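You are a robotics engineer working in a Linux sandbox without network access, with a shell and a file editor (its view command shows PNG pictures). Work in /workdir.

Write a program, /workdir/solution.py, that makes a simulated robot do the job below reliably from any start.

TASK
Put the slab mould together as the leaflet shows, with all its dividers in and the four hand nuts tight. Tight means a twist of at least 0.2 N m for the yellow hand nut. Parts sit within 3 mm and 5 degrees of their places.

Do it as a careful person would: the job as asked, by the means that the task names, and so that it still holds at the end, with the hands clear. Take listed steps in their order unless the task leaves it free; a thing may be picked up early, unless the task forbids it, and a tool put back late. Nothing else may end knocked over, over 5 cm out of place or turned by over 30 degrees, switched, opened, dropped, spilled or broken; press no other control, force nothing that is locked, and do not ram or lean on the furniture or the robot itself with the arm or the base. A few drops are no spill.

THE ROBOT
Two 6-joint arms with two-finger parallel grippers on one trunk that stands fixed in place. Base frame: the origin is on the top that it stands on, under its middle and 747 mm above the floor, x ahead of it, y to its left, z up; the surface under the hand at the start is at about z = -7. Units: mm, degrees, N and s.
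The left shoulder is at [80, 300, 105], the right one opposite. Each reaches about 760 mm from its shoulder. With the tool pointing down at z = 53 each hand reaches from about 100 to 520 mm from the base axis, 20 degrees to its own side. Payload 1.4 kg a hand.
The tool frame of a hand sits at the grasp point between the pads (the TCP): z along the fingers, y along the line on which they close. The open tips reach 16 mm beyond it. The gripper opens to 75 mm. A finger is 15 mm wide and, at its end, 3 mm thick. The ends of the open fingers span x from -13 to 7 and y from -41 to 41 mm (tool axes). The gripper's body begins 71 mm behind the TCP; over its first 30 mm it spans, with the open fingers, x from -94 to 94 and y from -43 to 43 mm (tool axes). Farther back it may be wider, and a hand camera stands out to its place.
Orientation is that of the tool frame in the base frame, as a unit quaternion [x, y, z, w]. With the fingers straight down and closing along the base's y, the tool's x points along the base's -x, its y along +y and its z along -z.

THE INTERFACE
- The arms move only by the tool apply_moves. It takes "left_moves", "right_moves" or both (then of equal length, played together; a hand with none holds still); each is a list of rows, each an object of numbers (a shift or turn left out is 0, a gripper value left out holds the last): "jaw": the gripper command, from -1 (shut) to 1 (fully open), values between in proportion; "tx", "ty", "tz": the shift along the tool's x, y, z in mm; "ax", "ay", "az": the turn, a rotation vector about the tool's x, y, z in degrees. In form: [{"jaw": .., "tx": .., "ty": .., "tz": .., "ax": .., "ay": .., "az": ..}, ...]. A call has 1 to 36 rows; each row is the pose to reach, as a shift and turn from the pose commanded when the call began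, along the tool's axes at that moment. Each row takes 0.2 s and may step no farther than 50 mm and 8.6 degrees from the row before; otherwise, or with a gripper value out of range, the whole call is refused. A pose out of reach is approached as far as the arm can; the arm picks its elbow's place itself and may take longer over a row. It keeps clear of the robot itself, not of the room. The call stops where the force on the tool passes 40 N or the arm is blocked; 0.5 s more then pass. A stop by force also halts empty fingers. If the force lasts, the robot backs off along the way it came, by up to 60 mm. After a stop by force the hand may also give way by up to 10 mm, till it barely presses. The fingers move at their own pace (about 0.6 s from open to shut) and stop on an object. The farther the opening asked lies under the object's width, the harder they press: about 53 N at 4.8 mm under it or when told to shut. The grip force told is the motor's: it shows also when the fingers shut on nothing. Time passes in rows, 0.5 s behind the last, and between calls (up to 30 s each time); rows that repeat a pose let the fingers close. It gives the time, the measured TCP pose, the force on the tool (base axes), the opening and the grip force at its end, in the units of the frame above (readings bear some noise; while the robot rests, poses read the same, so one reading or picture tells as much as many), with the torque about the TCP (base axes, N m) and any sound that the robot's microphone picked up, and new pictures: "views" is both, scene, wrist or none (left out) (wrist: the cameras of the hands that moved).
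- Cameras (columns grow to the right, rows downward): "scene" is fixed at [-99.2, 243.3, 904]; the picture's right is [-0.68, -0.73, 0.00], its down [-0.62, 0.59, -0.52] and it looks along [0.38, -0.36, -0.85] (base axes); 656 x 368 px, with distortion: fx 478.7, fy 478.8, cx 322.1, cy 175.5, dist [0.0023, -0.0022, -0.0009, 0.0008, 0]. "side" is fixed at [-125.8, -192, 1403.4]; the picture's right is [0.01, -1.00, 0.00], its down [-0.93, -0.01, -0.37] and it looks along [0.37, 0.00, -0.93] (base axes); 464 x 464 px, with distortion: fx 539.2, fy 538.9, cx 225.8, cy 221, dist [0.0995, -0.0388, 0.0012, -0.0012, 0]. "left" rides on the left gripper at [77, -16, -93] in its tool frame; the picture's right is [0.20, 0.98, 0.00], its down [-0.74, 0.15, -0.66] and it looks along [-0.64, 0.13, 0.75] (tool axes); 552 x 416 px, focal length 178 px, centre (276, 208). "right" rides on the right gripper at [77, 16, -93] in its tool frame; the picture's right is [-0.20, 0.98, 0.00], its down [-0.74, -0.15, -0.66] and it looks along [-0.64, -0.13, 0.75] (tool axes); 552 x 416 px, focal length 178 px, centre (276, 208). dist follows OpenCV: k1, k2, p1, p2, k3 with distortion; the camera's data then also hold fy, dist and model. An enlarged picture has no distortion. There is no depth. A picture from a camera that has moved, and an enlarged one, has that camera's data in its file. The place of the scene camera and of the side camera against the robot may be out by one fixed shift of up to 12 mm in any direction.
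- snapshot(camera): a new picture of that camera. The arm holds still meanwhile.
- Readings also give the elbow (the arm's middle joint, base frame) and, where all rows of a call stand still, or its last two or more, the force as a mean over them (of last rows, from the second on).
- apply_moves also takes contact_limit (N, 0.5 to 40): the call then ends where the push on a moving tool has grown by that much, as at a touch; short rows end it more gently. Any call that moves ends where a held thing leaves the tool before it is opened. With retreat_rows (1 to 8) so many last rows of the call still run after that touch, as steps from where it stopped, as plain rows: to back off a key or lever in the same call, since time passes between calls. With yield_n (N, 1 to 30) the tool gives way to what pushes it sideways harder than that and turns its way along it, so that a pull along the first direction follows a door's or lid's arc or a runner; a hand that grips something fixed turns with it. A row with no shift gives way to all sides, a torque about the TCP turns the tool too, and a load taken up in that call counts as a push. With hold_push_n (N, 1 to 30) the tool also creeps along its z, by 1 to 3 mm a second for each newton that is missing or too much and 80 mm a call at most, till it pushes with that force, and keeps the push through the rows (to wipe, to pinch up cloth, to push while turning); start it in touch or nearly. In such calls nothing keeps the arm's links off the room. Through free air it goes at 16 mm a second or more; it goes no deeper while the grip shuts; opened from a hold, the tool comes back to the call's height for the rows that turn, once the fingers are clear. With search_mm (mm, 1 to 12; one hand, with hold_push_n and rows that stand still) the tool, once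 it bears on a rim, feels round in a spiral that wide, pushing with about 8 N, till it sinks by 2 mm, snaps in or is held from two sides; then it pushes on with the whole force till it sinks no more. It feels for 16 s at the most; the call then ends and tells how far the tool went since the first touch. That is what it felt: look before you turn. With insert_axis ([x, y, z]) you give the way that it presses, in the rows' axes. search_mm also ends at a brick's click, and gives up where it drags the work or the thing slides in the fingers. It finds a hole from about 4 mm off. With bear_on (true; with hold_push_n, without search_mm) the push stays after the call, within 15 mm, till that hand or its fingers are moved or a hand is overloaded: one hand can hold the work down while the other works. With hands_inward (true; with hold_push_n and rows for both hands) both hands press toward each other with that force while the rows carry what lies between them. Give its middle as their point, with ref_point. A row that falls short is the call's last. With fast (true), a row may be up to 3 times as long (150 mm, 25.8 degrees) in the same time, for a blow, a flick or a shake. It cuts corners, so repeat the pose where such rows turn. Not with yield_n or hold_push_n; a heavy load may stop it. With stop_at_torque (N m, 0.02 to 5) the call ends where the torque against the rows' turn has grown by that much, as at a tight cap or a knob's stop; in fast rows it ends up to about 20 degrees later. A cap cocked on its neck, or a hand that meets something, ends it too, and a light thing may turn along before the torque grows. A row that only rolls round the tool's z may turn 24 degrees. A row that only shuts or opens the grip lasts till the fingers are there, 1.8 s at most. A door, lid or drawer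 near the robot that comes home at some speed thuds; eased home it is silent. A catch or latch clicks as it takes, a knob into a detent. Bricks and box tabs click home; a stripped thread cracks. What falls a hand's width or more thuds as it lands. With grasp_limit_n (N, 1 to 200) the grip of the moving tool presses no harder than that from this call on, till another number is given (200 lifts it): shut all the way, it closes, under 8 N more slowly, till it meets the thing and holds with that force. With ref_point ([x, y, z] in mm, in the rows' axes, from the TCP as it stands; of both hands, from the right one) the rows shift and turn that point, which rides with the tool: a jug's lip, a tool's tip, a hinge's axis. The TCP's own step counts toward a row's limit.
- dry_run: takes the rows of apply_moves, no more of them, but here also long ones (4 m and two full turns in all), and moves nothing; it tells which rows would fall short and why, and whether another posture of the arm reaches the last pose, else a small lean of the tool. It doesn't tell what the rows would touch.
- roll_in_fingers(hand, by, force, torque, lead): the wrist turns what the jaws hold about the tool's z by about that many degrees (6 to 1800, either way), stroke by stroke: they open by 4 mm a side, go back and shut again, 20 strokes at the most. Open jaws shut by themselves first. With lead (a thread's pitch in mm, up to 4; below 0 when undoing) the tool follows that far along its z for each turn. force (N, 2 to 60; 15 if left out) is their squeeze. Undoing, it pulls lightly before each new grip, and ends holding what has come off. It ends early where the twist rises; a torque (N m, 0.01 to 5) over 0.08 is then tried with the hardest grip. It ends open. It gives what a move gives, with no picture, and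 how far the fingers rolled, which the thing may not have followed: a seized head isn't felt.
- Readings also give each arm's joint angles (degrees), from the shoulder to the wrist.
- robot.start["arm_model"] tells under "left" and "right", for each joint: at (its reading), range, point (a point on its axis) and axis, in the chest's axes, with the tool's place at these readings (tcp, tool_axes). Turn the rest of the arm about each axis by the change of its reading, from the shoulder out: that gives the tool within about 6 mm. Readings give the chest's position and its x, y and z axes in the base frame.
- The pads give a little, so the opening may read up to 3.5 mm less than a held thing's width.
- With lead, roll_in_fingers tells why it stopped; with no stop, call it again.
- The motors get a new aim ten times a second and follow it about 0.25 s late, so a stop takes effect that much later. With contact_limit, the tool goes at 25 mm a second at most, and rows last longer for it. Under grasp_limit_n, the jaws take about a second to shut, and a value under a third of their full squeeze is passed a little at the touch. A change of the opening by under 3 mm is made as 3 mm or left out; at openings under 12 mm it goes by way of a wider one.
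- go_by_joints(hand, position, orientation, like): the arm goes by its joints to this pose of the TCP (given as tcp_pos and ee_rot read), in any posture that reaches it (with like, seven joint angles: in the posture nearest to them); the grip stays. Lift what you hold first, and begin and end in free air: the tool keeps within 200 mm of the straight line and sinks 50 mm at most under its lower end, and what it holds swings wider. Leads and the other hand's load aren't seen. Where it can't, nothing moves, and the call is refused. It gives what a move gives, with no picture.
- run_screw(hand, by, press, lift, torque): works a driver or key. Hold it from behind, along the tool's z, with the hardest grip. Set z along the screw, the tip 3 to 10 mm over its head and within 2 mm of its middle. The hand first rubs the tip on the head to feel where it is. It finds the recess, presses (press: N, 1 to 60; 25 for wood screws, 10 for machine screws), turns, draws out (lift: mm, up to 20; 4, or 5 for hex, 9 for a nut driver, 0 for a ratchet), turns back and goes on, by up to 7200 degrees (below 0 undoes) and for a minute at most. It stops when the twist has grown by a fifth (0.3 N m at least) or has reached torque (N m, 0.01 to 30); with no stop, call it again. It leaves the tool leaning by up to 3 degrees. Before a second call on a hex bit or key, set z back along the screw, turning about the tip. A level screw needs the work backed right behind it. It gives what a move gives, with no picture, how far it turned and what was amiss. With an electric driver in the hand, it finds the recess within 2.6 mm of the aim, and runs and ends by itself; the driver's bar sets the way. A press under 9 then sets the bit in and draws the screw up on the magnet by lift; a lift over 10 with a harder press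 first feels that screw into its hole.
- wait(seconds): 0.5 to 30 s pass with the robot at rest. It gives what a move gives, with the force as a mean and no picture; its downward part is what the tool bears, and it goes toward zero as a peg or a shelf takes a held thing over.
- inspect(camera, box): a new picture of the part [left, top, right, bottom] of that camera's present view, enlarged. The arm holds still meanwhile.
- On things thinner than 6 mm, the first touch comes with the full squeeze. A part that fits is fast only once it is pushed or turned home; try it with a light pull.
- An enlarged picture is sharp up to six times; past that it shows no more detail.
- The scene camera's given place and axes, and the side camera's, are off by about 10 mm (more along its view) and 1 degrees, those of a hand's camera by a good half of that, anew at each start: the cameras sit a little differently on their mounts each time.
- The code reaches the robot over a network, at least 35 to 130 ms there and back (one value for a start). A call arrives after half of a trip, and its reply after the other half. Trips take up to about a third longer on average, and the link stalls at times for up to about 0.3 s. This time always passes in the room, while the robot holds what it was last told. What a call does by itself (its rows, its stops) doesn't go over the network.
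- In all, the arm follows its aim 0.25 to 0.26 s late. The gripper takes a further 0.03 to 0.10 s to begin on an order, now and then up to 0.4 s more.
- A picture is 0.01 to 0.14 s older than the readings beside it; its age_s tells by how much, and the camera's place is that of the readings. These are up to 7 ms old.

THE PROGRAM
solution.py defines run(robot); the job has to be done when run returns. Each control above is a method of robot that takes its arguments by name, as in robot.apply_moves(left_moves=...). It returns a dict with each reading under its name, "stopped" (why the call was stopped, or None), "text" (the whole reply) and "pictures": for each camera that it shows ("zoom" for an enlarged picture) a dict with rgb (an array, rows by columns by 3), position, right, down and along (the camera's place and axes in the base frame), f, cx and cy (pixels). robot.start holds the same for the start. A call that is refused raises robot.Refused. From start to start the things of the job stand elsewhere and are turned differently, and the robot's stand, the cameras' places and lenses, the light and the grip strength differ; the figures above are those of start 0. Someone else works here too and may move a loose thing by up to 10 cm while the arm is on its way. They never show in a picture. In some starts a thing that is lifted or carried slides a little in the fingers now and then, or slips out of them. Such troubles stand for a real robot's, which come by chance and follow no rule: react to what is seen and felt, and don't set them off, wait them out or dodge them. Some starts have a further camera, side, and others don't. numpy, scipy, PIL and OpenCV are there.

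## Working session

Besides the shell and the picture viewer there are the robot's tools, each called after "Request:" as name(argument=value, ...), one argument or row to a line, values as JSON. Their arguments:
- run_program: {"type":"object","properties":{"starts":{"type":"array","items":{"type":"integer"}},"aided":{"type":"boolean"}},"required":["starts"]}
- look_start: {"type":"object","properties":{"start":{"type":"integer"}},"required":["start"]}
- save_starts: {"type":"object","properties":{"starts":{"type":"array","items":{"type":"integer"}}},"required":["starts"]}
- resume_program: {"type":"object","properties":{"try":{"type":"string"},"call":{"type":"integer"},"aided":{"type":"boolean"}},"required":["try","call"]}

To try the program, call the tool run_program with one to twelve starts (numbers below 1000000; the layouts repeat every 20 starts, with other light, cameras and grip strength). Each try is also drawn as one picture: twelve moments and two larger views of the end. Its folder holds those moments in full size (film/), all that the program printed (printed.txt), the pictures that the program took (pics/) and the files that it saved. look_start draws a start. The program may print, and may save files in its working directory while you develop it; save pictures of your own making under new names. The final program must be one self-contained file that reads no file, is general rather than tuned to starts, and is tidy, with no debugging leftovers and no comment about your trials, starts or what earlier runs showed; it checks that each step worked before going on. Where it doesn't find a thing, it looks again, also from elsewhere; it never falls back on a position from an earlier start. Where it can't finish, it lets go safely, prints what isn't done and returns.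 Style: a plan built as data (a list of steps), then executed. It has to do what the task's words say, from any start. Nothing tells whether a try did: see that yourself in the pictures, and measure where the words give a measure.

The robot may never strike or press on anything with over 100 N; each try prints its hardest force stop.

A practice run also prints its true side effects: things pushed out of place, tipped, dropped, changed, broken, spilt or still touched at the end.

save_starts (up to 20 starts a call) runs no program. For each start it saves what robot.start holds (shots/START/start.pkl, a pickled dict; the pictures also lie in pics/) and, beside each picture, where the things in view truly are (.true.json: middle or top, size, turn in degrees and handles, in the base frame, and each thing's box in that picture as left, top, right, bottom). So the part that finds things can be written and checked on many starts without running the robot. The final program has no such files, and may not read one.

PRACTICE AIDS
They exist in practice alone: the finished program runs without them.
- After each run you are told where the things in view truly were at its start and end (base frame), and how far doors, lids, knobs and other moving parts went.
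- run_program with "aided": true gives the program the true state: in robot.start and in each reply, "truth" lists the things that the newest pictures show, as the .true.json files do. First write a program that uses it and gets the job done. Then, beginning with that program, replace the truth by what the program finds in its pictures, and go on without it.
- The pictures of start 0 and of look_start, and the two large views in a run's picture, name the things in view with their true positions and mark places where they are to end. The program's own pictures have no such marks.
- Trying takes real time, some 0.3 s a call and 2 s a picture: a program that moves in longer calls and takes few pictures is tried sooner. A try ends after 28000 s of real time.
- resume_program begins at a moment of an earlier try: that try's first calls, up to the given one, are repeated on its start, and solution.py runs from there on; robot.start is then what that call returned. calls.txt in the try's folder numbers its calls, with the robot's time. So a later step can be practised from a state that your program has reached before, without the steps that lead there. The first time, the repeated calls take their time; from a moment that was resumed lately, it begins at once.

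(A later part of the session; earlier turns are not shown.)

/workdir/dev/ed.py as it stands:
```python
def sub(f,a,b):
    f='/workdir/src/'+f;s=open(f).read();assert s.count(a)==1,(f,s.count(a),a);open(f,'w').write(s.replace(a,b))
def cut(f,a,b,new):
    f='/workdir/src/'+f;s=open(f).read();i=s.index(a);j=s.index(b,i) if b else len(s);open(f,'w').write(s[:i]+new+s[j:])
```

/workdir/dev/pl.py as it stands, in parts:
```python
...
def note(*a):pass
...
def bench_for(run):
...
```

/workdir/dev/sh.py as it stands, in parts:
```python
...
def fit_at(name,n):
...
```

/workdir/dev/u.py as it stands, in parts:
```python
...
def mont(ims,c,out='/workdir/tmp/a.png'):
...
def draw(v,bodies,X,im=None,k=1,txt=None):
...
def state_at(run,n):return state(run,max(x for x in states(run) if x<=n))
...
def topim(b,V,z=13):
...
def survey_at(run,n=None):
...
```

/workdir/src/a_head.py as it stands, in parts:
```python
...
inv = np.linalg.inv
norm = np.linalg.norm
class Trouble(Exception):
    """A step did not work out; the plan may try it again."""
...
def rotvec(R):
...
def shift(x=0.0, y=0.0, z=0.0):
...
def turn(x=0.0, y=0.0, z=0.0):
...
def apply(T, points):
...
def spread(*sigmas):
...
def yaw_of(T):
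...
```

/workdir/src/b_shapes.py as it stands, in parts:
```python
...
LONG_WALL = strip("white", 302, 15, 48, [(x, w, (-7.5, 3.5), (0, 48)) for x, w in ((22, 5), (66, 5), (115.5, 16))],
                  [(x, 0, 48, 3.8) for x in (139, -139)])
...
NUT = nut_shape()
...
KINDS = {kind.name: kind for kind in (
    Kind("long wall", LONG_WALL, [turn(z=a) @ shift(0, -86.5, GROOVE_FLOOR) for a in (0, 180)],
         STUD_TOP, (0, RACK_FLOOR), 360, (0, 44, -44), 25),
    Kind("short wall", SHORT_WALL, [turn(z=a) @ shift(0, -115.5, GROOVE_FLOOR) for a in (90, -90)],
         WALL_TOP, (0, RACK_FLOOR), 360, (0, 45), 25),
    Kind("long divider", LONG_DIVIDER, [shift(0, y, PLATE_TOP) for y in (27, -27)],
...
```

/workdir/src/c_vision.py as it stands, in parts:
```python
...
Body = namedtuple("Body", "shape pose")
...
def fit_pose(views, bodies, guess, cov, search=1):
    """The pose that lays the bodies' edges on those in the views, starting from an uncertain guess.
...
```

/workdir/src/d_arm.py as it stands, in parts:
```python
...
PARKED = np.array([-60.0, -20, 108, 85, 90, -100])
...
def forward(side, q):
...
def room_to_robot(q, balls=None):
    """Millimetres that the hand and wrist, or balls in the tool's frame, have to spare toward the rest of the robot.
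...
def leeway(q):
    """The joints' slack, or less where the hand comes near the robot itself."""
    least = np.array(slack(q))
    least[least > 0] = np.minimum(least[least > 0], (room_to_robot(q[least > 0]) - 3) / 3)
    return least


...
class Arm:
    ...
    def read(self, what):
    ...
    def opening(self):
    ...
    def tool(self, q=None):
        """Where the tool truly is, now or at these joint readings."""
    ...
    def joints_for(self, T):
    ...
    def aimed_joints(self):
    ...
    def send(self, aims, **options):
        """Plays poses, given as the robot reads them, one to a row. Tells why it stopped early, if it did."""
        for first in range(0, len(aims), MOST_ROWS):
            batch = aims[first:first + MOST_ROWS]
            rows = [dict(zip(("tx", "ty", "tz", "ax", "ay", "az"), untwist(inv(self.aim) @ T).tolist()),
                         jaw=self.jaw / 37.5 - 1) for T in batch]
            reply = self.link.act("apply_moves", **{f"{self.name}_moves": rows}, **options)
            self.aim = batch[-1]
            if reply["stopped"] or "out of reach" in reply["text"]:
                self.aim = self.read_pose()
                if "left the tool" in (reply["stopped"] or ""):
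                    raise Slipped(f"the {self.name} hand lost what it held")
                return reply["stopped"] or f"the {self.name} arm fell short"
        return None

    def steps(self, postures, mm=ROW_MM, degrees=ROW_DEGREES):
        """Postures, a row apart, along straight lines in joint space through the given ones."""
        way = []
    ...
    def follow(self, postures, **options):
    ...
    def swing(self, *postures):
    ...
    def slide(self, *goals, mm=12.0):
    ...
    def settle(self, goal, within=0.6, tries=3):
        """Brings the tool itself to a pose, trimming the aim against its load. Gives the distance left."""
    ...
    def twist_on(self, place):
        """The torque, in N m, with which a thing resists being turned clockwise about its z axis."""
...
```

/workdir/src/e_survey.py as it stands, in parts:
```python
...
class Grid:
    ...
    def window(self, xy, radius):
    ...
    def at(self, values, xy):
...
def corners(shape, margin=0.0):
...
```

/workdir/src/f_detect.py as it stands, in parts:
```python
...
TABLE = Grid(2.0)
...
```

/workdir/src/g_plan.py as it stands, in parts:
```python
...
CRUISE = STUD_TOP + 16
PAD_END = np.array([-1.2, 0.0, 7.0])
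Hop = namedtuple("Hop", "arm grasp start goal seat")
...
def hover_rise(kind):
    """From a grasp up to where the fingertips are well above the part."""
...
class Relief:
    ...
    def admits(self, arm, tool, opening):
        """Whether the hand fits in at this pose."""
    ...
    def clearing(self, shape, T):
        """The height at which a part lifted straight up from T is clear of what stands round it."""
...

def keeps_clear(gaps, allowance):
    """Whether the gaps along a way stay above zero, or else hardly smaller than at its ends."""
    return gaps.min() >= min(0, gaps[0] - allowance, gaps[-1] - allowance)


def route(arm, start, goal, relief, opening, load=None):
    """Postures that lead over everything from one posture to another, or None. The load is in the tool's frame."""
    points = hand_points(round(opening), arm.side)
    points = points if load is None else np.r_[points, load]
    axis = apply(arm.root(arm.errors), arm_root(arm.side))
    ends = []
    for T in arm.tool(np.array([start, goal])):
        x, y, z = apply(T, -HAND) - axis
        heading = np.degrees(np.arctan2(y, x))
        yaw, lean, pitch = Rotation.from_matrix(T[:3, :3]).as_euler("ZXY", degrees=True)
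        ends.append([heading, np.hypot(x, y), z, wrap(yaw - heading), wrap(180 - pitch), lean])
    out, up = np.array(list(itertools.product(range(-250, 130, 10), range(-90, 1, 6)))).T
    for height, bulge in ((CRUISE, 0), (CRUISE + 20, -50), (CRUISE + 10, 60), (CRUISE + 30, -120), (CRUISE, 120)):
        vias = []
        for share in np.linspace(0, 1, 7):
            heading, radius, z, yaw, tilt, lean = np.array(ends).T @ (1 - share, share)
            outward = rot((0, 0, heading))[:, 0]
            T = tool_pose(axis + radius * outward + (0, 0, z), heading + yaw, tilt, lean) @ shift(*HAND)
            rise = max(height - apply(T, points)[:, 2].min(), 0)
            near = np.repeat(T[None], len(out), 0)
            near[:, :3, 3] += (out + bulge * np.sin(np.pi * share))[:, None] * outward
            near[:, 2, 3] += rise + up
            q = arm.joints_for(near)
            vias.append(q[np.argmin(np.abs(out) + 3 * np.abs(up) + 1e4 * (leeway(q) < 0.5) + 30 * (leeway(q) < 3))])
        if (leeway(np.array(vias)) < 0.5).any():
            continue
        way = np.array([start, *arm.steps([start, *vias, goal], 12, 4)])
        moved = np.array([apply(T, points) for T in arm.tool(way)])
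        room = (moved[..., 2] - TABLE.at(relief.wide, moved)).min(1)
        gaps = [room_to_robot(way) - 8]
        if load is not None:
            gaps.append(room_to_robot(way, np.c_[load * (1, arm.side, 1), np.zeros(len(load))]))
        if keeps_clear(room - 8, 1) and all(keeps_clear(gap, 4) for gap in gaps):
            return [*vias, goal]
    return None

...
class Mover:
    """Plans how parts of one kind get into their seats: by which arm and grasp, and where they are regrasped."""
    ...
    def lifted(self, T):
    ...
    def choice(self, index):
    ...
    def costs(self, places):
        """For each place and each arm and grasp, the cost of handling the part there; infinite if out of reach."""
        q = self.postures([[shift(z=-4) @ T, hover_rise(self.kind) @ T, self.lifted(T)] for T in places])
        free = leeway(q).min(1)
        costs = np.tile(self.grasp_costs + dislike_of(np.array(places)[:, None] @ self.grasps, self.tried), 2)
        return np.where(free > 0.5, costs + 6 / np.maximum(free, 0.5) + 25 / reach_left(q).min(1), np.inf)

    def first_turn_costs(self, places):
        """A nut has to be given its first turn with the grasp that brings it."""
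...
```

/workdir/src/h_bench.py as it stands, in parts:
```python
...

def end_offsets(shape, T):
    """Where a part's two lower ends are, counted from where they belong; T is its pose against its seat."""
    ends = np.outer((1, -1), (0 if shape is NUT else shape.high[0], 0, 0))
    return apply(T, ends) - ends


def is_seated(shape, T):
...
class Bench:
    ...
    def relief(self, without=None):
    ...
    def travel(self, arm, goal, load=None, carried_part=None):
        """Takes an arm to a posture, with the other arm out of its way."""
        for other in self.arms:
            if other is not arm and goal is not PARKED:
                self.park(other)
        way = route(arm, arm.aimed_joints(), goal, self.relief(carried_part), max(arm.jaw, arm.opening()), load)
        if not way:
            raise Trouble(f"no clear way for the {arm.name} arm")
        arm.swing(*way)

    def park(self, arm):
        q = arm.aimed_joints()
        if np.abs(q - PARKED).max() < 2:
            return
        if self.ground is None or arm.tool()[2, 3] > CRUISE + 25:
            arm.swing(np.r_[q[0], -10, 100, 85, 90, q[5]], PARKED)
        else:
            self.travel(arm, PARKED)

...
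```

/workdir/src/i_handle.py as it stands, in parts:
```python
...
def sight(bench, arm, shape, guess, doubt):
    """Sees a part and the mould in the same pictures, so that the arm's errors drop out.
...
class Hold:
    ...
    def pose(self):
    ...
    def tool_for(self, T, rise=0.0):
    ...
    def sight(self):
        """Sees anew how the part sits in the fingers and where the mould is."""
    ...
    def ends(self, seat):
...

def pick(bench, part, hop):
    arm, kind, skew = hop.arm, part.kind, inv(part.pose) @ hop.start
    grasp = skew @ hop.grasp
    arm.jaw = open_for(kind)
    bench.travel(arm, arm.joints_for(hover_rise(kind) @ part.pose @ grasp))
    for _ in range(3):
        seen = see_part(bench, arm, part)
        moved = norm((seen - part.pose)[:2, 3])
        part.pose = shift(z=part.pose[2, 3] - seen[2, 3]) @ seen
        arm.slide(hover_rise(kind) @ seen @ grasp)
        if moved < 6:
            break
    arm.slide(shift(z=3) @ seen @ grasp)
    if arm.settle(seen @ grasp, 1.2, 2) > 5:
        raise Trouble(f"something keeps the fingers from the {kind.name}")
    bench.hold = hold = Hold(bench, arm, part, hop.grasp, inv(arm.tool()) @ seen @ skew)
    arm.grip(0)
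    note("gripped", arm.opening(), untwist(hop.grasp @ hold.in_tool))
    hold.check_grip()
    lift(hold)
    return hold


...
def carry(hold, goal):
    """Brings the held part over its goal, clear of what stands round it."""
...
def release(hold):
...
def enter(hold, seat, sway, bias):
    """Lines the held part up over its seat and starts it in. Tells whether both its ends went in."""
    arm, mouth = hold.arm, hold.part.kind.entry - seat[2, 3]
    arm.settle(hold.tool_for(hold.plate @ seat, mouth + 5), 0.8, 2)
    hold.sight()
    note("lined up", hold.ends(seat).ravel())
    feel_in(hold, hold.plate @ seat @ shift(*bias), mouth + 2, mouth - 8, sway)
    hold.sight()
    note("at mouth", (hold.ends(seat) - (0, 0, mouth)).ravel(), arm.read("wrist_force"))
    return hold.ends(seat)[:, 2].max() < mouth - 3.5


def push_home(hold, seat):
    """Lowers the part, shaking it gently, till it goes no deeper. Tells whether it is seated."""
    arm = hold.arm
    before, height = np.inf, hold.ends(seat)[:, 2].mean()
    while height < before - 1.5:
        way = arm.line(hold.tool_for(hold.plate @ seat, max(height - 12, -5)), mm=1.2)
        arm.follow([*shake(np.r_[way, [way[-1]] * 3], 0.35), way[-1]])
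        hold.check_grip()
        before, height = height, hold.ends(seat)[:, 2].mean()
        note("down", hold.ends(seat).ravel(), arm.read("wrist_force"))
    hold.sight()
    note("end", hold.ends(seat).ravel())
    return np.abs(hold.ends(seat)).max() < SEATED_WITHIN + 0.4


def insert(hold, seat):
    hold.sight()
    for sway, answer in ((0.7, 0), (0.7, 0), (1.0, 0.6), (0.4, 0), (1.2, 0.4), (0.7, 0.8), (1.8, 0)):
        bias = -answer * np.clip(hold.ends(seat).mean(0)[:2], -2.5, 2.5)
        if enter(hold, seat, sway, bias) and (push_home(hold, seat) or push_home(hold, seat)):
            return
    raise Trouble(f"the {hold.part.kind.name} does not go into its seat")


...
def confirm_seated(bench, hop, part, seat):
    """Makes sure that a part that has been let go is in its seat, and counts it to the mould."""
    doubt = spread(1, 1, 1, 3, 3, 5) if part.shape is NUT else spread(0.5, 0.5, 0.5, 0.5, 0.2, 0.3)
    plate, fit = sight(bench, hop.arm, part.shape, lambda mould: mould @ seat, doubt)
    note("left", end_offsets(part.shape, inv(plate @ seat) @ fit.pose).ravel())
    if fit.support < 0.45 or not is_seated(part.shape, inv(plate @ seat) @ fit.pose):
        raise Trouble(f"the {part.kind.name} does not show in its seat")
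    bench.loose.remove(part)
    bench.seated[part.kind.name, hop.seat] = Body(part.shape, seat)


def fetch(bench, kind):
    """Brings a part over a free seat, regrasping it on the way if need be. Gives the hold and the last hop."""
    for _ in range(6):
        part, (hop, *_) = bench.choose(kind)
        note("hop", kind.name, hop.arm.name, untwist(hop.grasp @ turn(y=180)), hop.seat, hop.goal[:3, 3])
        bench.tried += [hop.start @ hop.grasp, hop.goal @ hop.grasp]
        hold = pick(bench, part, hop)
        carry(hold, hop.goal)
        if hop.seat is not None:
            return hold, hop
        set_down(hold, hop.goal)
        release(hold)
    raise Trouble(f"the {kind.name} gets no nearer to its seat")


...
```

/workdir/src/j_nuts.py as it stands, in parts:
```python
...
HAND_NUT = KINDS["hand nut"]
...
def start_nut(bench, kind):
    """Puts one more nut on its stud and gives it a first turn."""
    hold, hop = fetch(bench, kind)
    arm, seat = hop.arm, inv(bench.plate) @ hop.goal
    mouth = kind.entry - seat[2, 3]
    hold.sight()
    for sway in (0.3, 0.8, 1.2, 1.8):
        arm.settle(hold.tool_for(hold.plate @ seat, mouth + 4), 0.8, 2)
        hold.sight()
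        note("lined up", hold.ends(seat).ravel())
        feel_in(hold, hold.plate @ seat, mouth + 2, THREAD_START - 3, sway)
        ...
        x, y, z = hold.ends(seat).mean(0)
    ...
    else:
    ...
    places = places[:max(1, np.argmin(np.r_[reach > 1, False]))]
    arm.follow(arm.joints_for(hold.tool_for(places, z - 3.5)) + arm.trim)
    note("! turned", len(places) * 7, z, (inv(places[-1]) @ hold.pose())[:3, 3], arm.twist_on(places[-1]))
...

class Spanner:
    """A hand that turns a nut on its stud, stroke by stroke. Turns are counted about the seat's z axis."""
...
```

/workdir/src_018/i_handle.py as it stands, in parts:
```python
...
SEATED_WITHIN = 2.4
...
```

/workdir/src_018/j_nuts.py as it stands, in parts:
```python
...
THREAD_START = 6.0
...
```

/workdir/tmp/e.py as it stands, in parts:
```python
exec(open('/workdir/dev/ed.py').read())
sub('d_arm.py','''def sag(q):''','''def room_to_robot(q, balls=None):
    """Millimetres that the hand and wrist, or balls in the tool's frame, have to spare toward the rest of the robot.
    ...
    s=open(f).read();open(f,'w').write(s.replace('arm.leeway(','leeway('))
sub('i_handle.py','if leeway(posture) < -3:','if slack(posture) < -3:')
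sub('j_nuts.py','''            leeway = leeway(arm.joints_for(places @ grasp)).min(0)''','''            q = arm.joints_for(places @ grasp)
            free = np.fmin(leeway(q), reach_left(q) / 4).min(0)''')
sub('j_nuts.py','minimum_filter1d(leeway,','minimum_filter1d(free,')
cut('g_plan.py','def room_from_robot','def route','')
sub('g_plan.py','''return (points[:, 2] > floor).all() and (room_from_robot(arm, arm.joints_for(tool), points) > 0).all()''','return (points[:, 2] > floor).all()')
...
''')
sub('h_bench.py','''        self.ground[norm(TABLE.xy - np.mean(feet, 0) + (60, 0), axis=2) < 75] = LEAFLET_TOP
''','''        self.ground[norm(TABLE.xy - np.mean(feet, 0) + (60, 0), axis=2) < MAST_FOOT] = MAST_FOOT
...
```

```bash
cd /workdir && cat > tmp/e1.py <<'E'
exec(open('/workdir/dev/ed.py').read())
cut('g_plan.py','def keeps_clear','def route','''def keeps_clear(gaps, allowance, near_ends=True):
    """Whether the gaps along a way stay above zero or else, near its ends, hardly smaller than they are there."""
    return (gaps >= np.where(near_ends, np.minimum(gaps[[0, -1]] - allowance, 0), 0).min(-1)).all()


''')
sub('g_plan.py','''    for height, bulge in ((CRUISE, 0), (CRUISE + 20, -50), (CRUISE + 10, 60), (CRUISE + 30, -120), (CRUISE, 120)):
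        vias = []
        for share in np.linspace(0, 1, 7):
''','''    for height, bulge, shares in DETOURS:
        vias = []
        for share, aside in zip(shares, bulge * np.array([0, 0.8, 1, 1, 1, 0.8, 0])):
''')
sub('g_plan.py','(out + bulge * np.sin(np.pi * share))[:, None]','(out + aside)[:, None]')
sub('g_plan.py','''            vias.append(q[np.argmin(np.abs(out) + 3 * np.abs(up) + 1e4 * (leeway(q) < 0.5) + 30 * (leeway(q) < 3))])
''','''            free = leeway(q)
            vias.append(q[np.argmin(np.abs(out) + 3 * np.abs(up) + 1e4 * (free < 0.5) + 30 * (free < 3))])
''')
cut('g_plan.py','        moved = np.array([apply(T, points) for T in arm.tool(way)])','    return None\n\n\ndef grasps_of','''        tools = arm.tool(way)
        moved = np.array([apply(T, points) for T in tools])
        near_ends = norm(tools[:, None, :2, 3] - tools[[0, -1], :2, 3], axis=2) < 40
        over = [(moved[..., 2] - TABLE.at(heights, moved)).min(1) - 8 for heights in (relief.wide, relief.close)]
        gaps = [room_to_robot(way) - 10]
        if load is not None:
            gaps.append(room_to_robot(way, np.c_[load * (1, arm.side, 1), np.zeros(len(load))]))
        if all(keeps_clear(gap, 1, near_ends) for gap in over) and all(keeps_clear(gap, 3) for gap in gaps):
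            return [*vias, goal]
''')
sub('g_plan.py','PAD_END = ','''# Ways from place to place: their height, how far they bulge outward, and the shares of the way at their corners.
EVEN, SQUARE = np.linspace(0, 1, 7), (0, 0, 0.25, 0.5, 0.75, 1, 1)
DETOURS = [(CRUISE, 0, EVEN), (CRUISE + 20, -50, EVEN), (CRUISE + 10, 60, EVEN), (CRUISE + 30, -110, EVEN),
           (CRUISE, 110, EVEN), (CRUISE + 10, -120, SQUARE)]
PAD_END = ''')
sub('d_arm.py','(room_to_robot(q[least > 0]) - 3) / 3)','(room_to_robot(q[least > 0]) - 5) / 3)')
cut('h_bench.py','        way = route(arm, arm.aimed_joints()','    def park','''        leg = functools.partial(route, arm, relief=self.relief(carried_part), opening=max(arm.jaw, arm.opening()), load=load)
        start = arm.aimed_joints()
        for stops in ([], [drawn_in(goal)], [drawn_in(start)], [drawn_in(start), drawn_in(goal)]):
            legs = [leg(a, b) for a, b in zip([start, *stops], [*stops, goal])]
            if all(legs):
                return arm.swing(*sum(legs, []))
        raise Trouble(f"no clear way for the {arm.name} arm")

''')
sub('h_bench.py','arm.swing(np.r_[q[0], -10, 100, 85, 90, q[5]], PARKED)','arm.swing(drawn_in(q), PARKED)')
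sub('h_bench.py','def end_offsets','''def drawn_in(q):
    """A posture of the same heading and roll, with the hand high and near the shoulder."""
    return np.r_[q[0], -10, 100, 85, 90, q[5]]


def end_offsets''')
# pick
sub('i_handle.py','''def pick(bench, part, hop):
''','''def pick(bench, part, hop):
    """Takes a part up. Gives the hold, or None if, seen from close by, the part is out of this grasp's reach."""
''')
sub('i_handle.py','''        arm.slide(hover_rise(kind) @ seen @ grasp)
''','''        if leeway(arm.joints_for(np.array([seen, hover_rise(kind) @ seen]) @ grasp)).min() < -0.5:
            return None
        arm.slide(hover_rise(kind) @ seen @ grasp)
''')
sub('i_handle.py','arm.settle(seen @ grasp, 1.2, 2) > 5','arm.settle(seen @ grasp, 1.2, 2) > 4 and arm.settle(seen @ grasp, 3, 3) > 5')
sub('i_handle.py','''        carry(hold, hop.goal)
        if hop.seat''','''        if hold is None:
            continue
        carry(hold, hop.goal)
        if hop.seat''')
sub('i_handle.py','for _ in range(6):\n        part, (hop','for _ in range(8):\n        part, (hop')
E
python3 tmp/e1.py; rm tmp/bench_*.pkl; (OMP_NUM_THREADS=1 python3 dev/pert.py 0 0,1,2 > tmp/p0.txt 2>&1 &) ; bash dev/ctx.sh 021_start61 "no clear" 6 4; bash dev/ctx.sh 021_start66 "end .* [45]\.[0-9]*\]" 8 22; bash dev/ctx.sh 021_start60 "fell short" 8 3
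```

```text
== 021_start61 no clear
1130 at mouth [ 0.04 -0.68 -2.62 0.04 -0.68 -2.62] [ 1.4 -2. 2.2]
1131 ! turned 217 6.38 [1.02 0.72 5.34] 0.04
1142 sight sup 0.95 n 275 [-0.17 -0.38 -0.22 0.29 0.06 0.1 ]
1142 left [-0.17 -0.38 -0.22 -0.17 -0.38 -0.22]
1142 === STATE put in hand nut 2 1207.6
1142 hop hand nut left [ -2.97 0. 19.15 0. -15. 0. ] 1 [406.07 213.69 72. ]
1142 ! TROUBLE 1207.6 no clear way for the left arm
1208 ! in seat hand nut 1 0.16 76 [ -0.39 -0.3 -7.99 4.53 3.69 -16.53]
1208 ! in seat hand nut 3 0.16 67 [ 0.77 -0.2 0.2 -0.44 2.49 -0.7 ]
1208 hop hand nut left [ -1.87 3.23 19.52 -11.51 -19.94 -59.23] 1 [404.91 214.94 72. ]
1211 part sup 0.94 n 194 [ 4.22 0.71 6.22 -0.11 -0.54 -0.07]
== 021_start66 end .* [45]\.[0-9]*\]
177 down [ 0.52 0.71 47.41 0.52 0.66 47.65] [ 4.5 1.7 -0.1]
178 down [-1.07 -1.59 33.52 -1.07 -0.5 34.11] [ 0.1 0.3 -2.8]
179 down [ 0.63 -0.78 19.11 0.63 -0.77 18.63] [-1.1 0.3 -3.5]
180 down [ 1. -0.21 7.45 1. -0.22 6.62] [ 1.7 2.6 -1.2]
181 down [ 0.72 -1.16 -0.09 0.73 -0.42 -0.85] [-1. -0.6 -1.3]
182 down [ 0.97 -0.74 0.68 0.98 -0.69 -1.47] [-0.4 1.6 0.7]
190 sight sup 0.76 n 453 [-0.08 0.37 2.52 -0.67 1.06 -0.22]
190 held 0.76 [ 0.21 0.37 2.47 -0.66 0.6 -0.23]
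190 end [-1.21 -0.16 1.15 -1.17 0.8 5.59]
191 down [-0.9 -1. 1.64 -0.88 0.45 4.21] [-4.2 -2.6 0.5]
199 sight sup 0.77 n 443 [-1.13 0.37 0.17 -0.51 0.48 -0.31]
199 held 0.77 [-0.92 0.37 2.65 -0.51 1.08 -0.31]
199 end [-1.09 -0.74 0.69 -1.05 0.8 5.24]
209 sight sup 0.86 n 534 [ 1.41 0.32 -2.07 0.22 -0.68 -0.04]
209 held 0.86 [ 0.45 0.32 0.55 0.22 0.4 -0.04]
209 lined up [ 3.98 2.16 72.79 4. -0.76 70.15]
218 sight sup 0.85 n 533 [-0.6 -0.01 -0.17 -0.02 -0.08 -0.08]
218 held 0.85 [-0.15 -0.01 0.39 -0.02 0.32 -0.08]
218 at mouth [-0.76 -0.53 -6.66 -0.76 -0.3 -7.76] [ 0.8 -0.4 -2.2]
219 down [ 1.38 -0.39 51.72 1.38 0.24 50.98] [ 1. 0.6 -1.4]
220 down [ 1.15 0.39 40.21 1.15 0.33 39.08] [ 1.3 0. -1.8]
221 down [ 1.32 0.69 29.56 1.32 -0.23 29.16] [-2.1 -2.2 -2.9]
222 down [ 2.36 1.52 17.18 2.36 1.02 16.06] [ 3.2 2.6 -0.9]
223 down [2.26 0.78 7.33 2.27 0.41 4.76] [ 0.4 0. -2.5]
224 down [ 2.29 0.94 0.6 2.3 -0.12 -0.41] [ 1.4 1.2 -0.3]
225 down [ 1.46 -0.01 1.3 1.47 -0.32 -0.44] [1.8 1.8 0. ]
233 sight sup 0.77 n 450 [-1.4 0.36 2.79 -0.63 1. -0.38]
233 held 0.77 [-1.54 0.36 3.19 -0.63 1.32 -0.38]
233 end [-1. -0.65 2.11 -0.98 0.39 5.71]
234 down [-0.04 0.21 3.5 -0.04 0.8 5.58] [-0.3 -1.2 0.7]
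242 sight sup 0.78 n 459 [-0.22 0.37 0.28 -0.71 0.04 -0.38]
== 021_start60 fell short
946 gripped 24.4 [ 0.21 0.37 0.48 -0.05 0.03 -0. ]
956 sight sup 0.96 n 187 [-0.1 -0.6 1.43 -0.06 0.06 -0.01]
956 held 0.96 [ 0.11 -0.24 1.91 -0.11 0.09 -0.01]
966 sight sup 0.93 n 179 [ 0.08 -0.13 -0.01 -0.15 0.16 0.04]
966 held 0.93 [ 0. -0.26 1.9 -0.27 0.24 0.04]
966 lined up [-0.26 -0.36 12.94 -0.26 -0.36 12.94]
967 at mouth [-0.01 0.37 -2.22 -0.01 0.37 -2.22] [ 0.5 -0.3 3.3]
968 # 1016.1 ["right hand out of reach, approached as far as the arm can: row 5 (row 5: the arm would meet the robot's body; short by 1.0 mm and 5.0 degrees)"]
968 ! TROUBLE 1016.1 the right arm fell short
973 set down [ 2.05 1.64 2.68 0.39 -0.48 0.02]
```

```bash
cd /workdir && cat > tmp/t1.py <<'E'
import sys;sys.argv=['x','021_start66']
exec(open('/workdir/dev/sh.py').read())
b=state_at('021_start66',190)
ims=[]
for n in (190,199,233,242):
    V,B,X=fit_at('sight',n)
    P=[f for f in F if f[1]=='mould' and f[0]<n][-1][2]
    seat=min(KINDS['long wall'].seats,key=lambda s:norm((P@s-X)[:3,3]))
    f=fit_pose(V,B,P@seat,spread(.5,.5,.5,.5,.2,.3),search=len(V));print(n,f.support,f.count,end_offsets(LONG_WALL,inv(P@seat)@f.pose).ravel())
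    if n==190:ims+=[draw(v,B,X) for v in V]+[draw(v,B,f.pose) for v in V]
mont(ims,len(ims)//2)
E
python3 tmp/t1.py
```

```text
190 0.7153024911032029 402 [-0.79  0.21  1.08 -0.79 -0.51  0.02]
199 0.7327102803738318 392 [-0.47  0.02  0.8  -0.47 -0.02  0.51]
233 0.7818181818181819 430 [-0.4  -1.14  2.19 -0.39 -0.05  0.98]
242 0.7781818181818182 428 [-0.4  -1.05  3.26 -0.39 -0.09  1.4 ]
```

View /workdir/tmp/a.png

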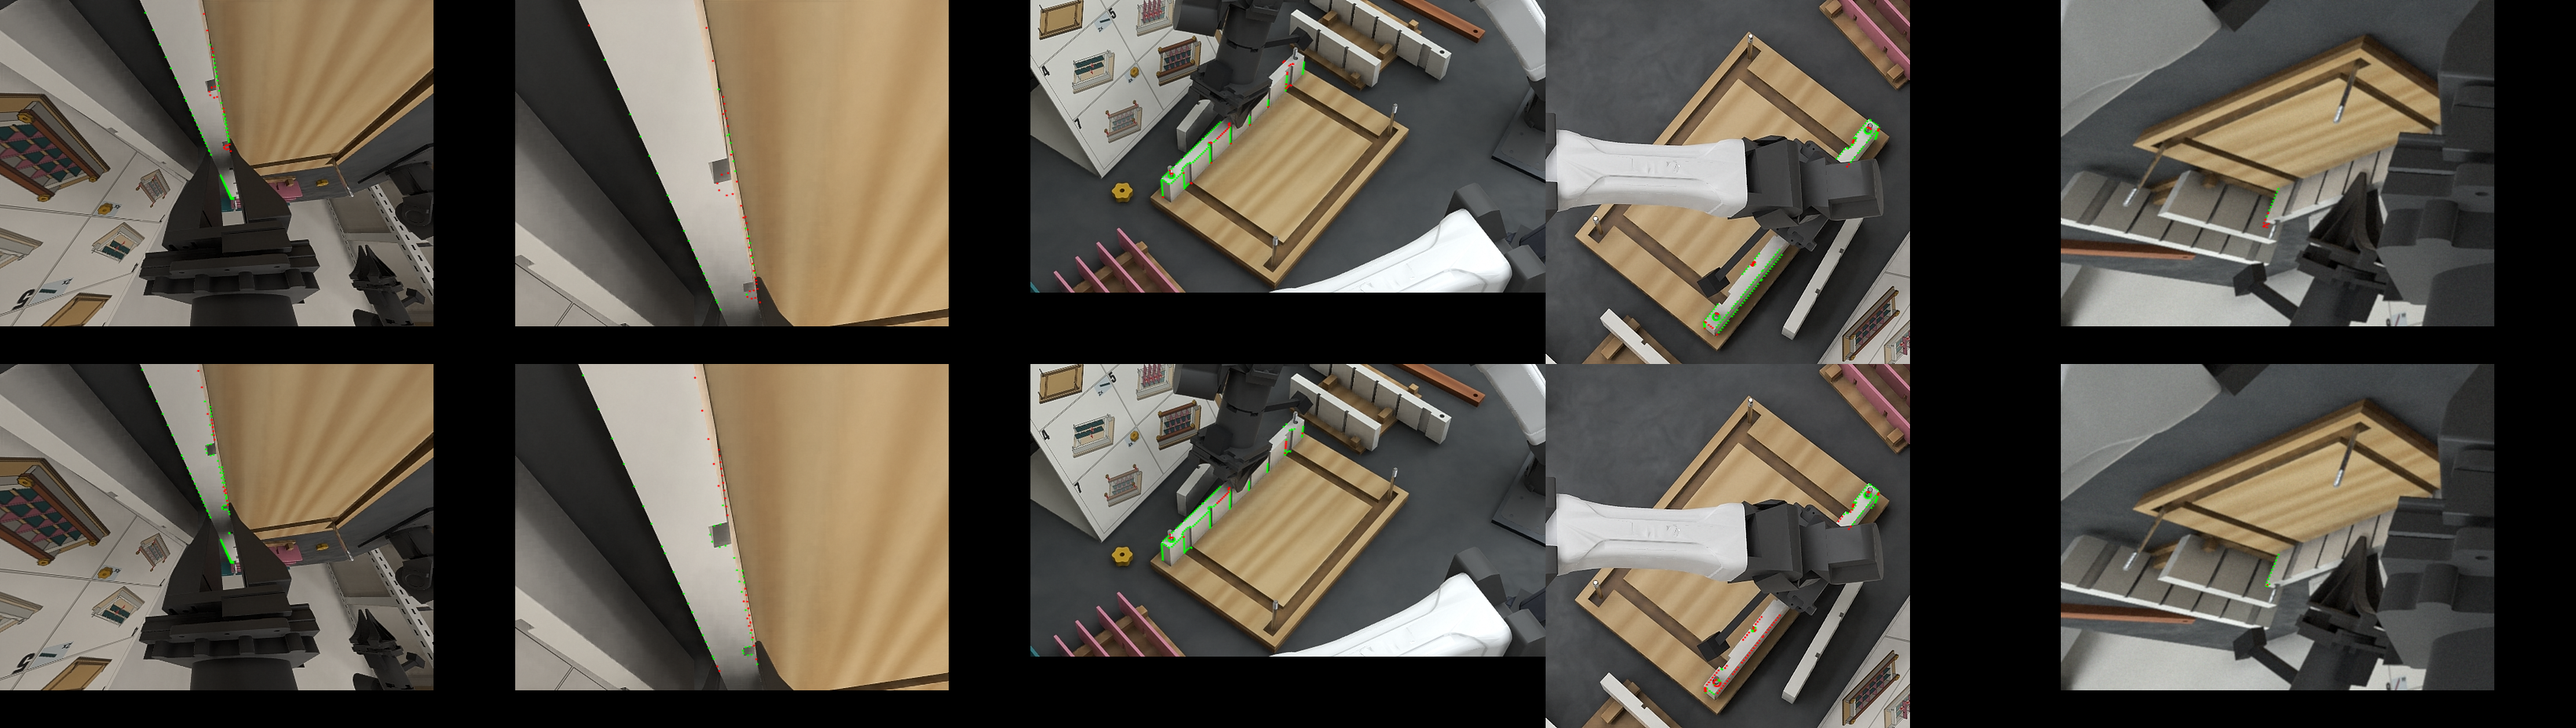

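```bash
cd /workdir && cat > tmp/e1.py <<'E'
exec(open('/workdir/dev/ed.py').read())
sub('i_handle.py','''def push_home(hold, seat):''','''def shows_seated(bench, arm, shape, seat, least_support):
    doubt = spread(1, 1, 1, 3, 3, 5) if shape is NUT else spread(0.5, 0.5, 0.5, 0.5, 0.2, 0.3)
    plate, fit = sight(bench, arm, shape, lambda mould: mould @ seat, doubt)
    note("left", end_offsets(shape, inv(plate @ seat) @ fit.pose).ravel())
    return fit.support > least_support and is_seated(shape, inv(plate @ seat) @ fit.pose)


def push_home(hold, seat):''')
cut('i_handle.py','''    hold.sight()
    note("end"''','def insert','''    felt_home = np.abs(hold.ends(seat)).max() < SEATED_WITHIN
    hold.sight()
    note("end", hold.ends(seat).ravel())
    return (np.abs(hold.ends(seat)).max() < SEATED_WITHIN + 0.4
            or felt_home and shows_seated(hold.bench, arm, hold.part.shape, seat, 0.65))


''')
cut('i_handle.py','''    doubt = spread(1, 1, 1, 3, 3, 5) if part.shape''','''        raise Trouble(f"the {part.kind.name} does not show''','''    if not shows_seated(bench, hop.arm, part.shape, seat, 0.45):
''')
cut('j_nuts.py','    arm.follow(arm.joints_for(hold.tool_for(places, z - 3.5))','class Spanner','''    bench.hold = None  # from its first turn on, the nut belongs to the mould and must not be lifted again
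    arm.send(forward(arm.side, arm.joints_for(hold.tool_for(places, z - 3.5)) + arm.trim))
    turned = turn(z=yaw_of(inv(hold.plate @ seat) @ hold.pose()))
    note("! turned", len(places) * 7, z, (inv(places[-1]) @ hold.pose())[:3, 3], arm.twist_on(places[-1]))
    release(hold)
    confirm_seated(bench, hop, hold.part, seat @ turned @ shift(z=THREAD_START))


''')
E
python3 tmp/e1.py; OMP_NUM_THREADS=1 timeout 570 python3 dev/pert.py 1 0,1,2 > tmp/p1.txt 2>&1; cat tmp/p0.txt tmp/p1.txt | cut -c1-250
```

```text
start0 0 r15 r15@44>(200,190)l7>(200,190)r22 | r7 r15 | l22@44 l30@44 | r15 r15 r22 l22 | r7 r15 | r0 l15 r0 SKEW[ 0.  0. 20.]l43>(170,40)r15 | 26 s
start0 1 22 s
start0 2 SKEW[ 0.  0. 20.]l43>(200,70)r-10 22 s
start2 0 r15 r7>(252,-16)l7 | r7 r-10 | l7 l15 | l7 l15 l15 l-10@50 | r7 r7 | l7 l0 l15>(140,130)r7 l30>(140,130)r7 | 41 s
start2 1 41 s
start2 2 48 s
start4 0 r15 r-20 | r7 r7>(200,40)l7 | l15 l15 | l15 l15 l22 l37 | r7 r15 | l7 l7 l7>(200,10)r7 l15>(200,-20)r0 | 41 s
start4 1 46 s
start4 2 43 s
start6 0 r22 r7>(140,-530)r7 | r7 r37 | l7 l15 | l15 l15 l15 l15 | r7 r22 | l7 l15 l22 l37>(170,-50)r7 | 22 s
start6 1 25 s
start6 2 23 s
start41 0 r22@44 r0>(290,-500)r15 | r7 l7 | l7 l7 | l7 l7 l7 l7 | r7 r15@70 | l7 l7 l15 l30 | 23 s
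start41 1 23 s
start41 2 22 s
start43 0 r22 r15>(250,96)l7 | r7 r7>(280,56)l7 | l7 l7 | l15 l15 l15 l15 | r7 r15@35 | l0 l7 l7 l43 | 28 s
start43 1 28 s
start43 2 28 s
start5 0 l7 l0 | l0 l15 | l15 l15 | l15 l15 l15 l15 | l-10@70 r15>(440,-20)l15@35 | l7 l7 SKEW[ -6. -10.   0.]l43>(290,460)l0 SKEW[ 6.  1. 20.]l43>(290,460)l7 | 36 s
start5 1 SKEW[ -6. -10.   0.]l43>(260,430)l0 SKEW[ 6.  1. 20.]l43>(290,430)l7 35 s
start5 2 SKEW[ 6.  1. 20.]l43>(290,430)l7 SKEW[-3. -5.  0.]l43>(290,430)l7 32 s
start47 0 r7 r22 | r7 r7>(140,-50)l7 | l7 l7 | l15 l15 l15 l15 | r7 r15 | l7 l0 l7 l37 | 21 s
start47 1 24 s
start47 2 23 s
start49 0 r30@44 r15>(170,160)l7 | r7 r7>(170,-50)l7 | l7 l7 | l7 l15 l15 l15 | r7 r22@35 | l7 l0 l15 l0>(170,40)r15 | 26 s
start49 1 27 s
start49 2 24 s
start51 0 r22@44 r15>(303,40)l0 | r7 r7>(140,10)l7 | l7 l7 | l0 l15 l15 l15 | r7 r22@35 | l0 l7 l7 l30 | 22 s
start51 1 23 s
```

```bash
cd /workdir && OMP_NUM_THREADS=1 timeout 250 python3 dev/pert.py 1 0,1 018_start53 018_start59 2>&1 | cut -c1-250;  OMP_NUM_THREADS=1 timeout 320 python3 dev/pl.py 021_start64 021_start78 021_start63 021_start60 021_start72 2>&1 | cut -c1-250; tail -n +13 tmp/p0.txt | cut -c1-250
```

```text
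start53 0 r7 r0@44>(256,-94)r7 | r7 r0 | l7 l15 | l15 l15 l15 r0@50 | r7 r7 | l7 r7 l0 FAIL:hand nut[574. 155.   0.] | 26 s
start53 1 25 s
start59 0 r22 r0>(200,-590)r7 | r7 r30@45 | l7 l7 | l15 l15 l15 l15 | r7 r15 | l7 l7 r15 l22 | 22 s
start59 1 24 s
start64 16 edge 564.0 r7 r7 | r0 r0 | l0 l7@44 | l15 l15 l15 l7@50 | r7 r7 | l7 l7 l37 l30>(350,-200)r0 | 24 s
start78 16 edge 762.0 l7 l15 | l7@45 l7 | l7 l0 | l15 l15 l15 l15 | l15@70 r30@70 | l7 l0 l15 SKEW[ 0.  0. 20.]l43>(140,580)l7 | 23 s
start63 16 edge 680.0 r22 r15>(239,87)l7 | r7 r7>(269,46)l7 | l7 l7 | l7 l15 l15 l15 | r7 r15@35 | l0 l7 l7 l43 | 28 s
start60 16 edge 732.0 r15 r22@44>(230,220)l15@44 | r7 r15 | l22@44 l30@44 | r15 r15 r22 l22 | r7 r15 | r0 l15 r15 l43 | 29 s
start72 16 edge 672.0 r7 r0@44 | r7 r7 | l15@44 l22@44 | r15 l15 r0@50 l-10@50 | r7 r7 | l7 l15 r22 l0>(230,100)r0 | 23 s
start8 0 r15 r0@44 | r7 SKEW[0. 0. 8.]r30>(200,100)l7 | l22 l15@44 | l15 l22 r30 l37 | r7 r7 | l0 l15 r7 l0>(200,100)r7 | 344 s
```

```bash
cd /workdir && cat > tmp/t1.py <<'E'
__name__='x'
exec(open('/workdir/dev/pl.py').read())
b=bench_for('018_start53')
for k in list(KINDS.values())[:5]:
    for i,s in enumerate(k.seats):b.seated[k.name,i]=Body(k.shape,s)
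p=[p for p in b.loose if p.shape is NUT and p.pose[0,3]>560][0];b.loose=[p]
m=Mover(b.arms,p.kind,b.relief(p),[])
w=TABLE.window(p.pose[:3,3],60);print(b.ground[w][::6,::3].astype(int));print(m.relief.clearing(NUT,p.pose))
c=m.costs([p.pose])[0];print(np.isfinite(c).sum())
for i in np.where(np.isfinite(c))[0]:
    a,g=m.choice(i);print(a.name,c[i],m.relief.admits(a,p.pose@g,41),a.joints_for(p.pose@g),bool(route(a,a.joints_for(m.lifted(p.pose)@g),PARKED,m.relief,25)))
b0,V=survey_at('018_start53');mont([cv2.resize(topim(b,V,4.),None,fx=2,fy=2)],1)
E
python3 tmp/t1.py
```

```text
[[0 0 0 0 0 0 0 0 0 0 0 0 0 0 0 0 0 0 0 0]
 [0 0 0 0 0 0 0 0 0 0 0 0 0 0 0 0 0 0 0 0]
 [0 0 0 0 0 0 0 0 0 0 0 0 0 0 0 0 0 0 0 0]
 [0 0 0 0 0 0 0 0 0 0 0 0 0 0 0 0 0 0 0 0]
 [0 0 0 0 0 0 0 0 0 0 0 0 0 0 0 0 0 0 0 0]
 [0 0 0 0 0 0 0 0 0 0 0 0 0 0 0 0 0 0 0 0]
 [0 0 0 0 0 0 0 0 0 0 0 0 0 0 0 0 0 0 0 0]
 [0 0 0 0 0 0 0 0 0 0 0 0 0 0 0 0 0 0 0 0]
 [0 0 0 0 0 0 0 0 0 0 0 0 0 0 0 0 0 0 0 0]
 [0 0 0 0 0 0 0 0 0 0 0 0 0 0 0 0 0 0 0 0]]
12.0
8
left 2.9528084491922213 True [15.6  52.02 54.12 52.21 93.92 15.83] True
left 4.026060125709588 True [16.39 43.16 71.87 35.62 96.3  15.66] True
left 5.950510336601626 True [17.12 37.59 84.05 22.24 98.45 15.23] True
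left 8.085447243124062 True [ 17.77  34.01  93.07  10.99 100.3   14.63] True
left 4.68032060899466 False [ 12.88  57.17  44.08  62.9   72.01 -43.68] True
left 4.397774270557981 True [ 10.83  49.31  60.09  49.42  65.74 -43.75] True
left 6.162346676322629 True [  9.    44.58  70.65  38.86  60.11 -43.25] True
left 8.236143815084247 True [  7.43  41.54  78.41  29.93  55.23 -42.31] True
```

View /workdir/tmp/a.png

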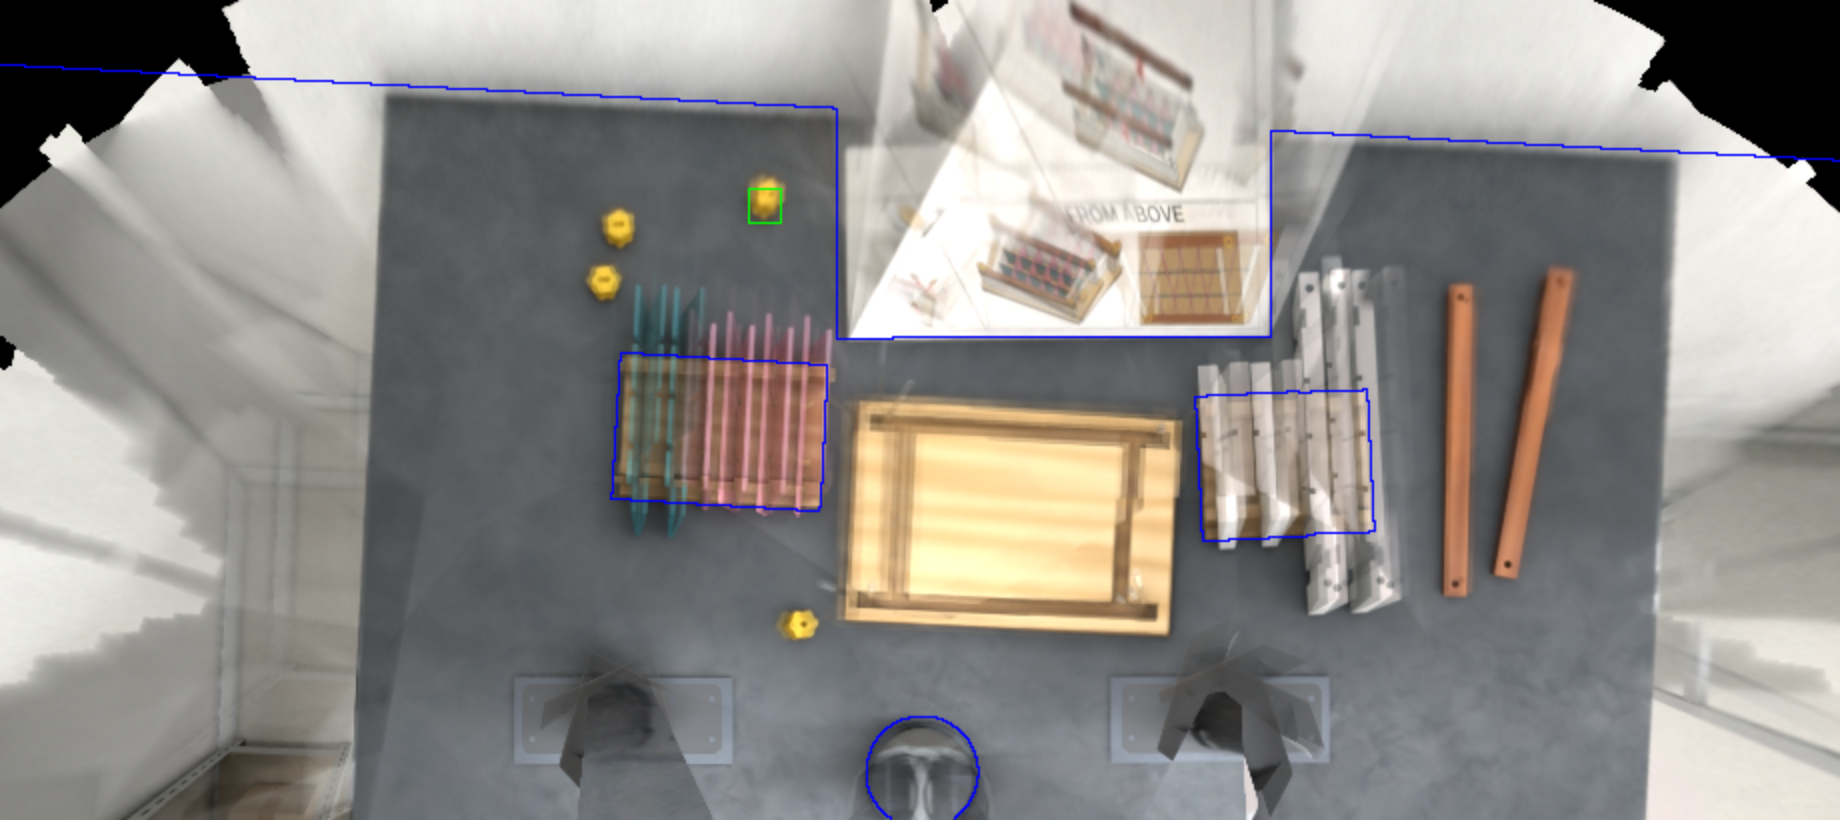

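```bash
cd /workdir && cat > tmp/t1.py <<'E'
__name__='x'
exec(open('/workdir/dev/pl.py').read())
for run in ('018_start53','021_start73','021_start60','021_start68','021_start64'):
  b=bench_for(run)
  for k in list(KINDS.values())[:5]:
    for i,s in enumerate(k.seats):b.seated[k.name,i]=Body(k.shape,s)
  b.loose=[];k=HAND_NUT
  m=Mover(b.arms,k,b.relief(),[])
  for i,s in enumerate(k.seats):
    P=np.array([b.plate@s@turn(z=y) for y in range(0,360,15)]);c=m.costs(P);f=m.first_turn_costs(P);t=c+f;n=len(m.grasps)
    b.seated[k.name,i]=Body(NUT,s)
    try:sp=Spanner(b,i);o=(sp.arm.name,rotvec(sp.grasp@turn(y=180)).round(),sp.first-sp.last)
    except Trouble as e:o=e
    print(run,(b.plate@s)[:2,3].round(),'cost',np.array([c[:,:n].min(),c[:,n:].min()]),'with turn',np.array([t[:,:n].min(),t[:,n:].min()]),o)
E
python3 tmp/t1.py; grep -h "hop hand nut\|turned\|hop tighten" runs/018_start53/notes.txt runs/021_start73/notes.txt | cut -c1-140
```

```text
018_start53 [176.  49.] cost [0.52 0.76] with turn [0.67 0.87] ('left', array([ 0., -0.,  0.]), np.float64(180.0))
018_start53 [349.  41.] cost [0.91 1.57] with turn [1.09 4.95] ('left', array([ 0., -7.,  0.]), np.float64(180.0))
018_start53 [ 163. -229.] cost [5.29 0.87] with turn [inf inf] ('right', array([ 0., -0.,  0.]), np.float64(60.0))
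018_start53 [ 336. -237.] cost [8.96 0.5 ] with turn [ inf 0.62] ('right', array([ 0., -0.,  0.]), np.float64(180.0))
021_start73 [196.  43.] cost [0.5  0.73] with turn [0.64 0.83] ('left', array([ 0., -0.,  0.]), np.float64(180.0))
021_start73 [369.  32.] cost [0.88 1.52] with turn [1.03 4.86] ('left', array([ 0., -7.,  0.]), np.float64(180.0))
021_start73 [ 179. -235.] cost [5.27 0.89] with turn [inf inf] ('right', array([ 0., -0.,  0.]), np.float64(60.0))
021_start73 [ 352. -245.] cost [8.92 0.49] with turn [inf 0.6] ('right', array([ 0., -0.,  0.]), np.float64(180.0))
021_start60 [219. -47.] cost [0.87 0.76] with turn [0.98 1.14] ('left', array([ 0., -7.,  0.]), np.float64(180.0))
021_start60 [392. -51.] cost [2.52 1.59] with turn [7.74 5.58] ('right', array([  0., -30.,   0.]), np.float64(120.0))
021_start60 [ 212. -324.] cost [inf 0.8] with turn [ inf 2.11] ('right', array([  0.,  -0., 180.]), np.float64(180.0))
021_start60 [ 384. -329.] cost [ inf 0.88] with turn [ inf 1.34] ('right', array([ 0., -7.,  0.]), np.float64(180.0))
021_start68 [217.  19.] cost [0.59 0.78] with turn [0.7  0.93] ('left', array([ 0., -7.,  0.]), np.float64(180.0))
021_start68 [390.  24.] cost [1.46 2.52] with turn [4.64 7.29] ('left', array([ 23.,  -0., 178.]), np.float64(120.0))
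021_start68 [ 225. -259.] cost [8.67 0.52] with turn [ inf 0.72] ('right', array([ 0., -0.,  0.]), np.float64(180.0))
021_start68 [ 398. -254.] cost [ inf 0.76] with turn [ inf 0.94] ('right', array([ 0., -7.,  0.]), np.float64(180.0))
021_start64 [ 88. 109.] cost [0.48 1.38] with turn [0.6  5.39] ('left', array([ 0., -7.,  0.]), np.float64(180.0))
021_start64 [261. 115.] cost [0.48 2.35] with turn [0.59 6.39] ('left', array([ 0., -0.,  0.]), np.float64(180.0))
021_start64 [  98. -169.] cost [4.36 0.79] with turn [ inf 1.15] ('right', array([-16.,   0., 179.]), np.float64(180.0))
021_start64 [ 271. -163.] cost [3.44 0.49] with turn [9.52 0.62] ('right', array([  0.,  -0., 180.]), np.float64(180.0))
942 hop hand nut right [ 0.    0.   18.42  3.67 -6.35 59.92] 3 [ 334.53 -236.17   72.  ]
970 ! turned 203 6.23 [ 0.07 -0.16  5.81] 0.09
983 hop hand nut left [  0.     0.    18.42  -3.67  -6.35 -59.92] 1 [347.92  40.73  72.  ]
1012 ! turned 203 6.39 [-0.48  1.12  5.77] 0.08
1025 hop hand nut left [  0.     0.    19.52   0.   -22.     0.  ] 0 [175.25  48.85  72.  ]
1054 ! turned 217 5.45 [1.05 0.76 4.63] 0.06
1067 hop hand nut left [  0.     0.    19.   -22.47 -38.93 -57.05] 2 [ 162.37 -228.47   72.  ]
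1150 hop hand nut left [  0.     0.    19.   -22.47 -38.93 -57.05] 2 [ 163.15 -228.42   72.  ]
1233 hop hand nut left [  0.     0.    19.   -22.47 -38.93 -57.05] 2 [ 162.98 -228.13   72.  ]
1316 hop hand nut left [  0.     0.    19.   -22.47 -38.93 -57.05] 2 [ 163.37 -228.36   72.  ]
1399 hop hand nut left [  0.     0.    19.   -22.47 -38.93 -57.05] 2 [ 162.28 -228.54   72.  ]
931 hop hand nut right [-2.04  0.   18.42  0.   -7.    0.  ] 3 [ 351.09 -244.94   72.  ]
960 ! turned 203 6.36 [-0.71 -0.28  5.8 ] 0.09
971 hop hand nut left [-1.02 -1.77 18.42  3.67 -6.35 59.92] 1 [368.18  32.62  72.  ]
1002 ! turned 196 6.19 [-0.25 -0.07  5.34] 0.12
1013 hop hand nut left [  1.2  -0.   17.5   0.   -0.  180. ] 0 [195.69  43.13  72.  ]
1042 ! turned 217 5.92 [-0.24 -0.67  5.36] 0.07
1053 hop hand nut left [ -1.87   3.23  19.52 -11.51 -19.94 -59.23] None [230. 130.   0.]
1068 hop hand nut right [  0.6   -1.04  17.5    0.    -0.   120.  ] 2 [ 178.19 -234.51   72.  ]
```

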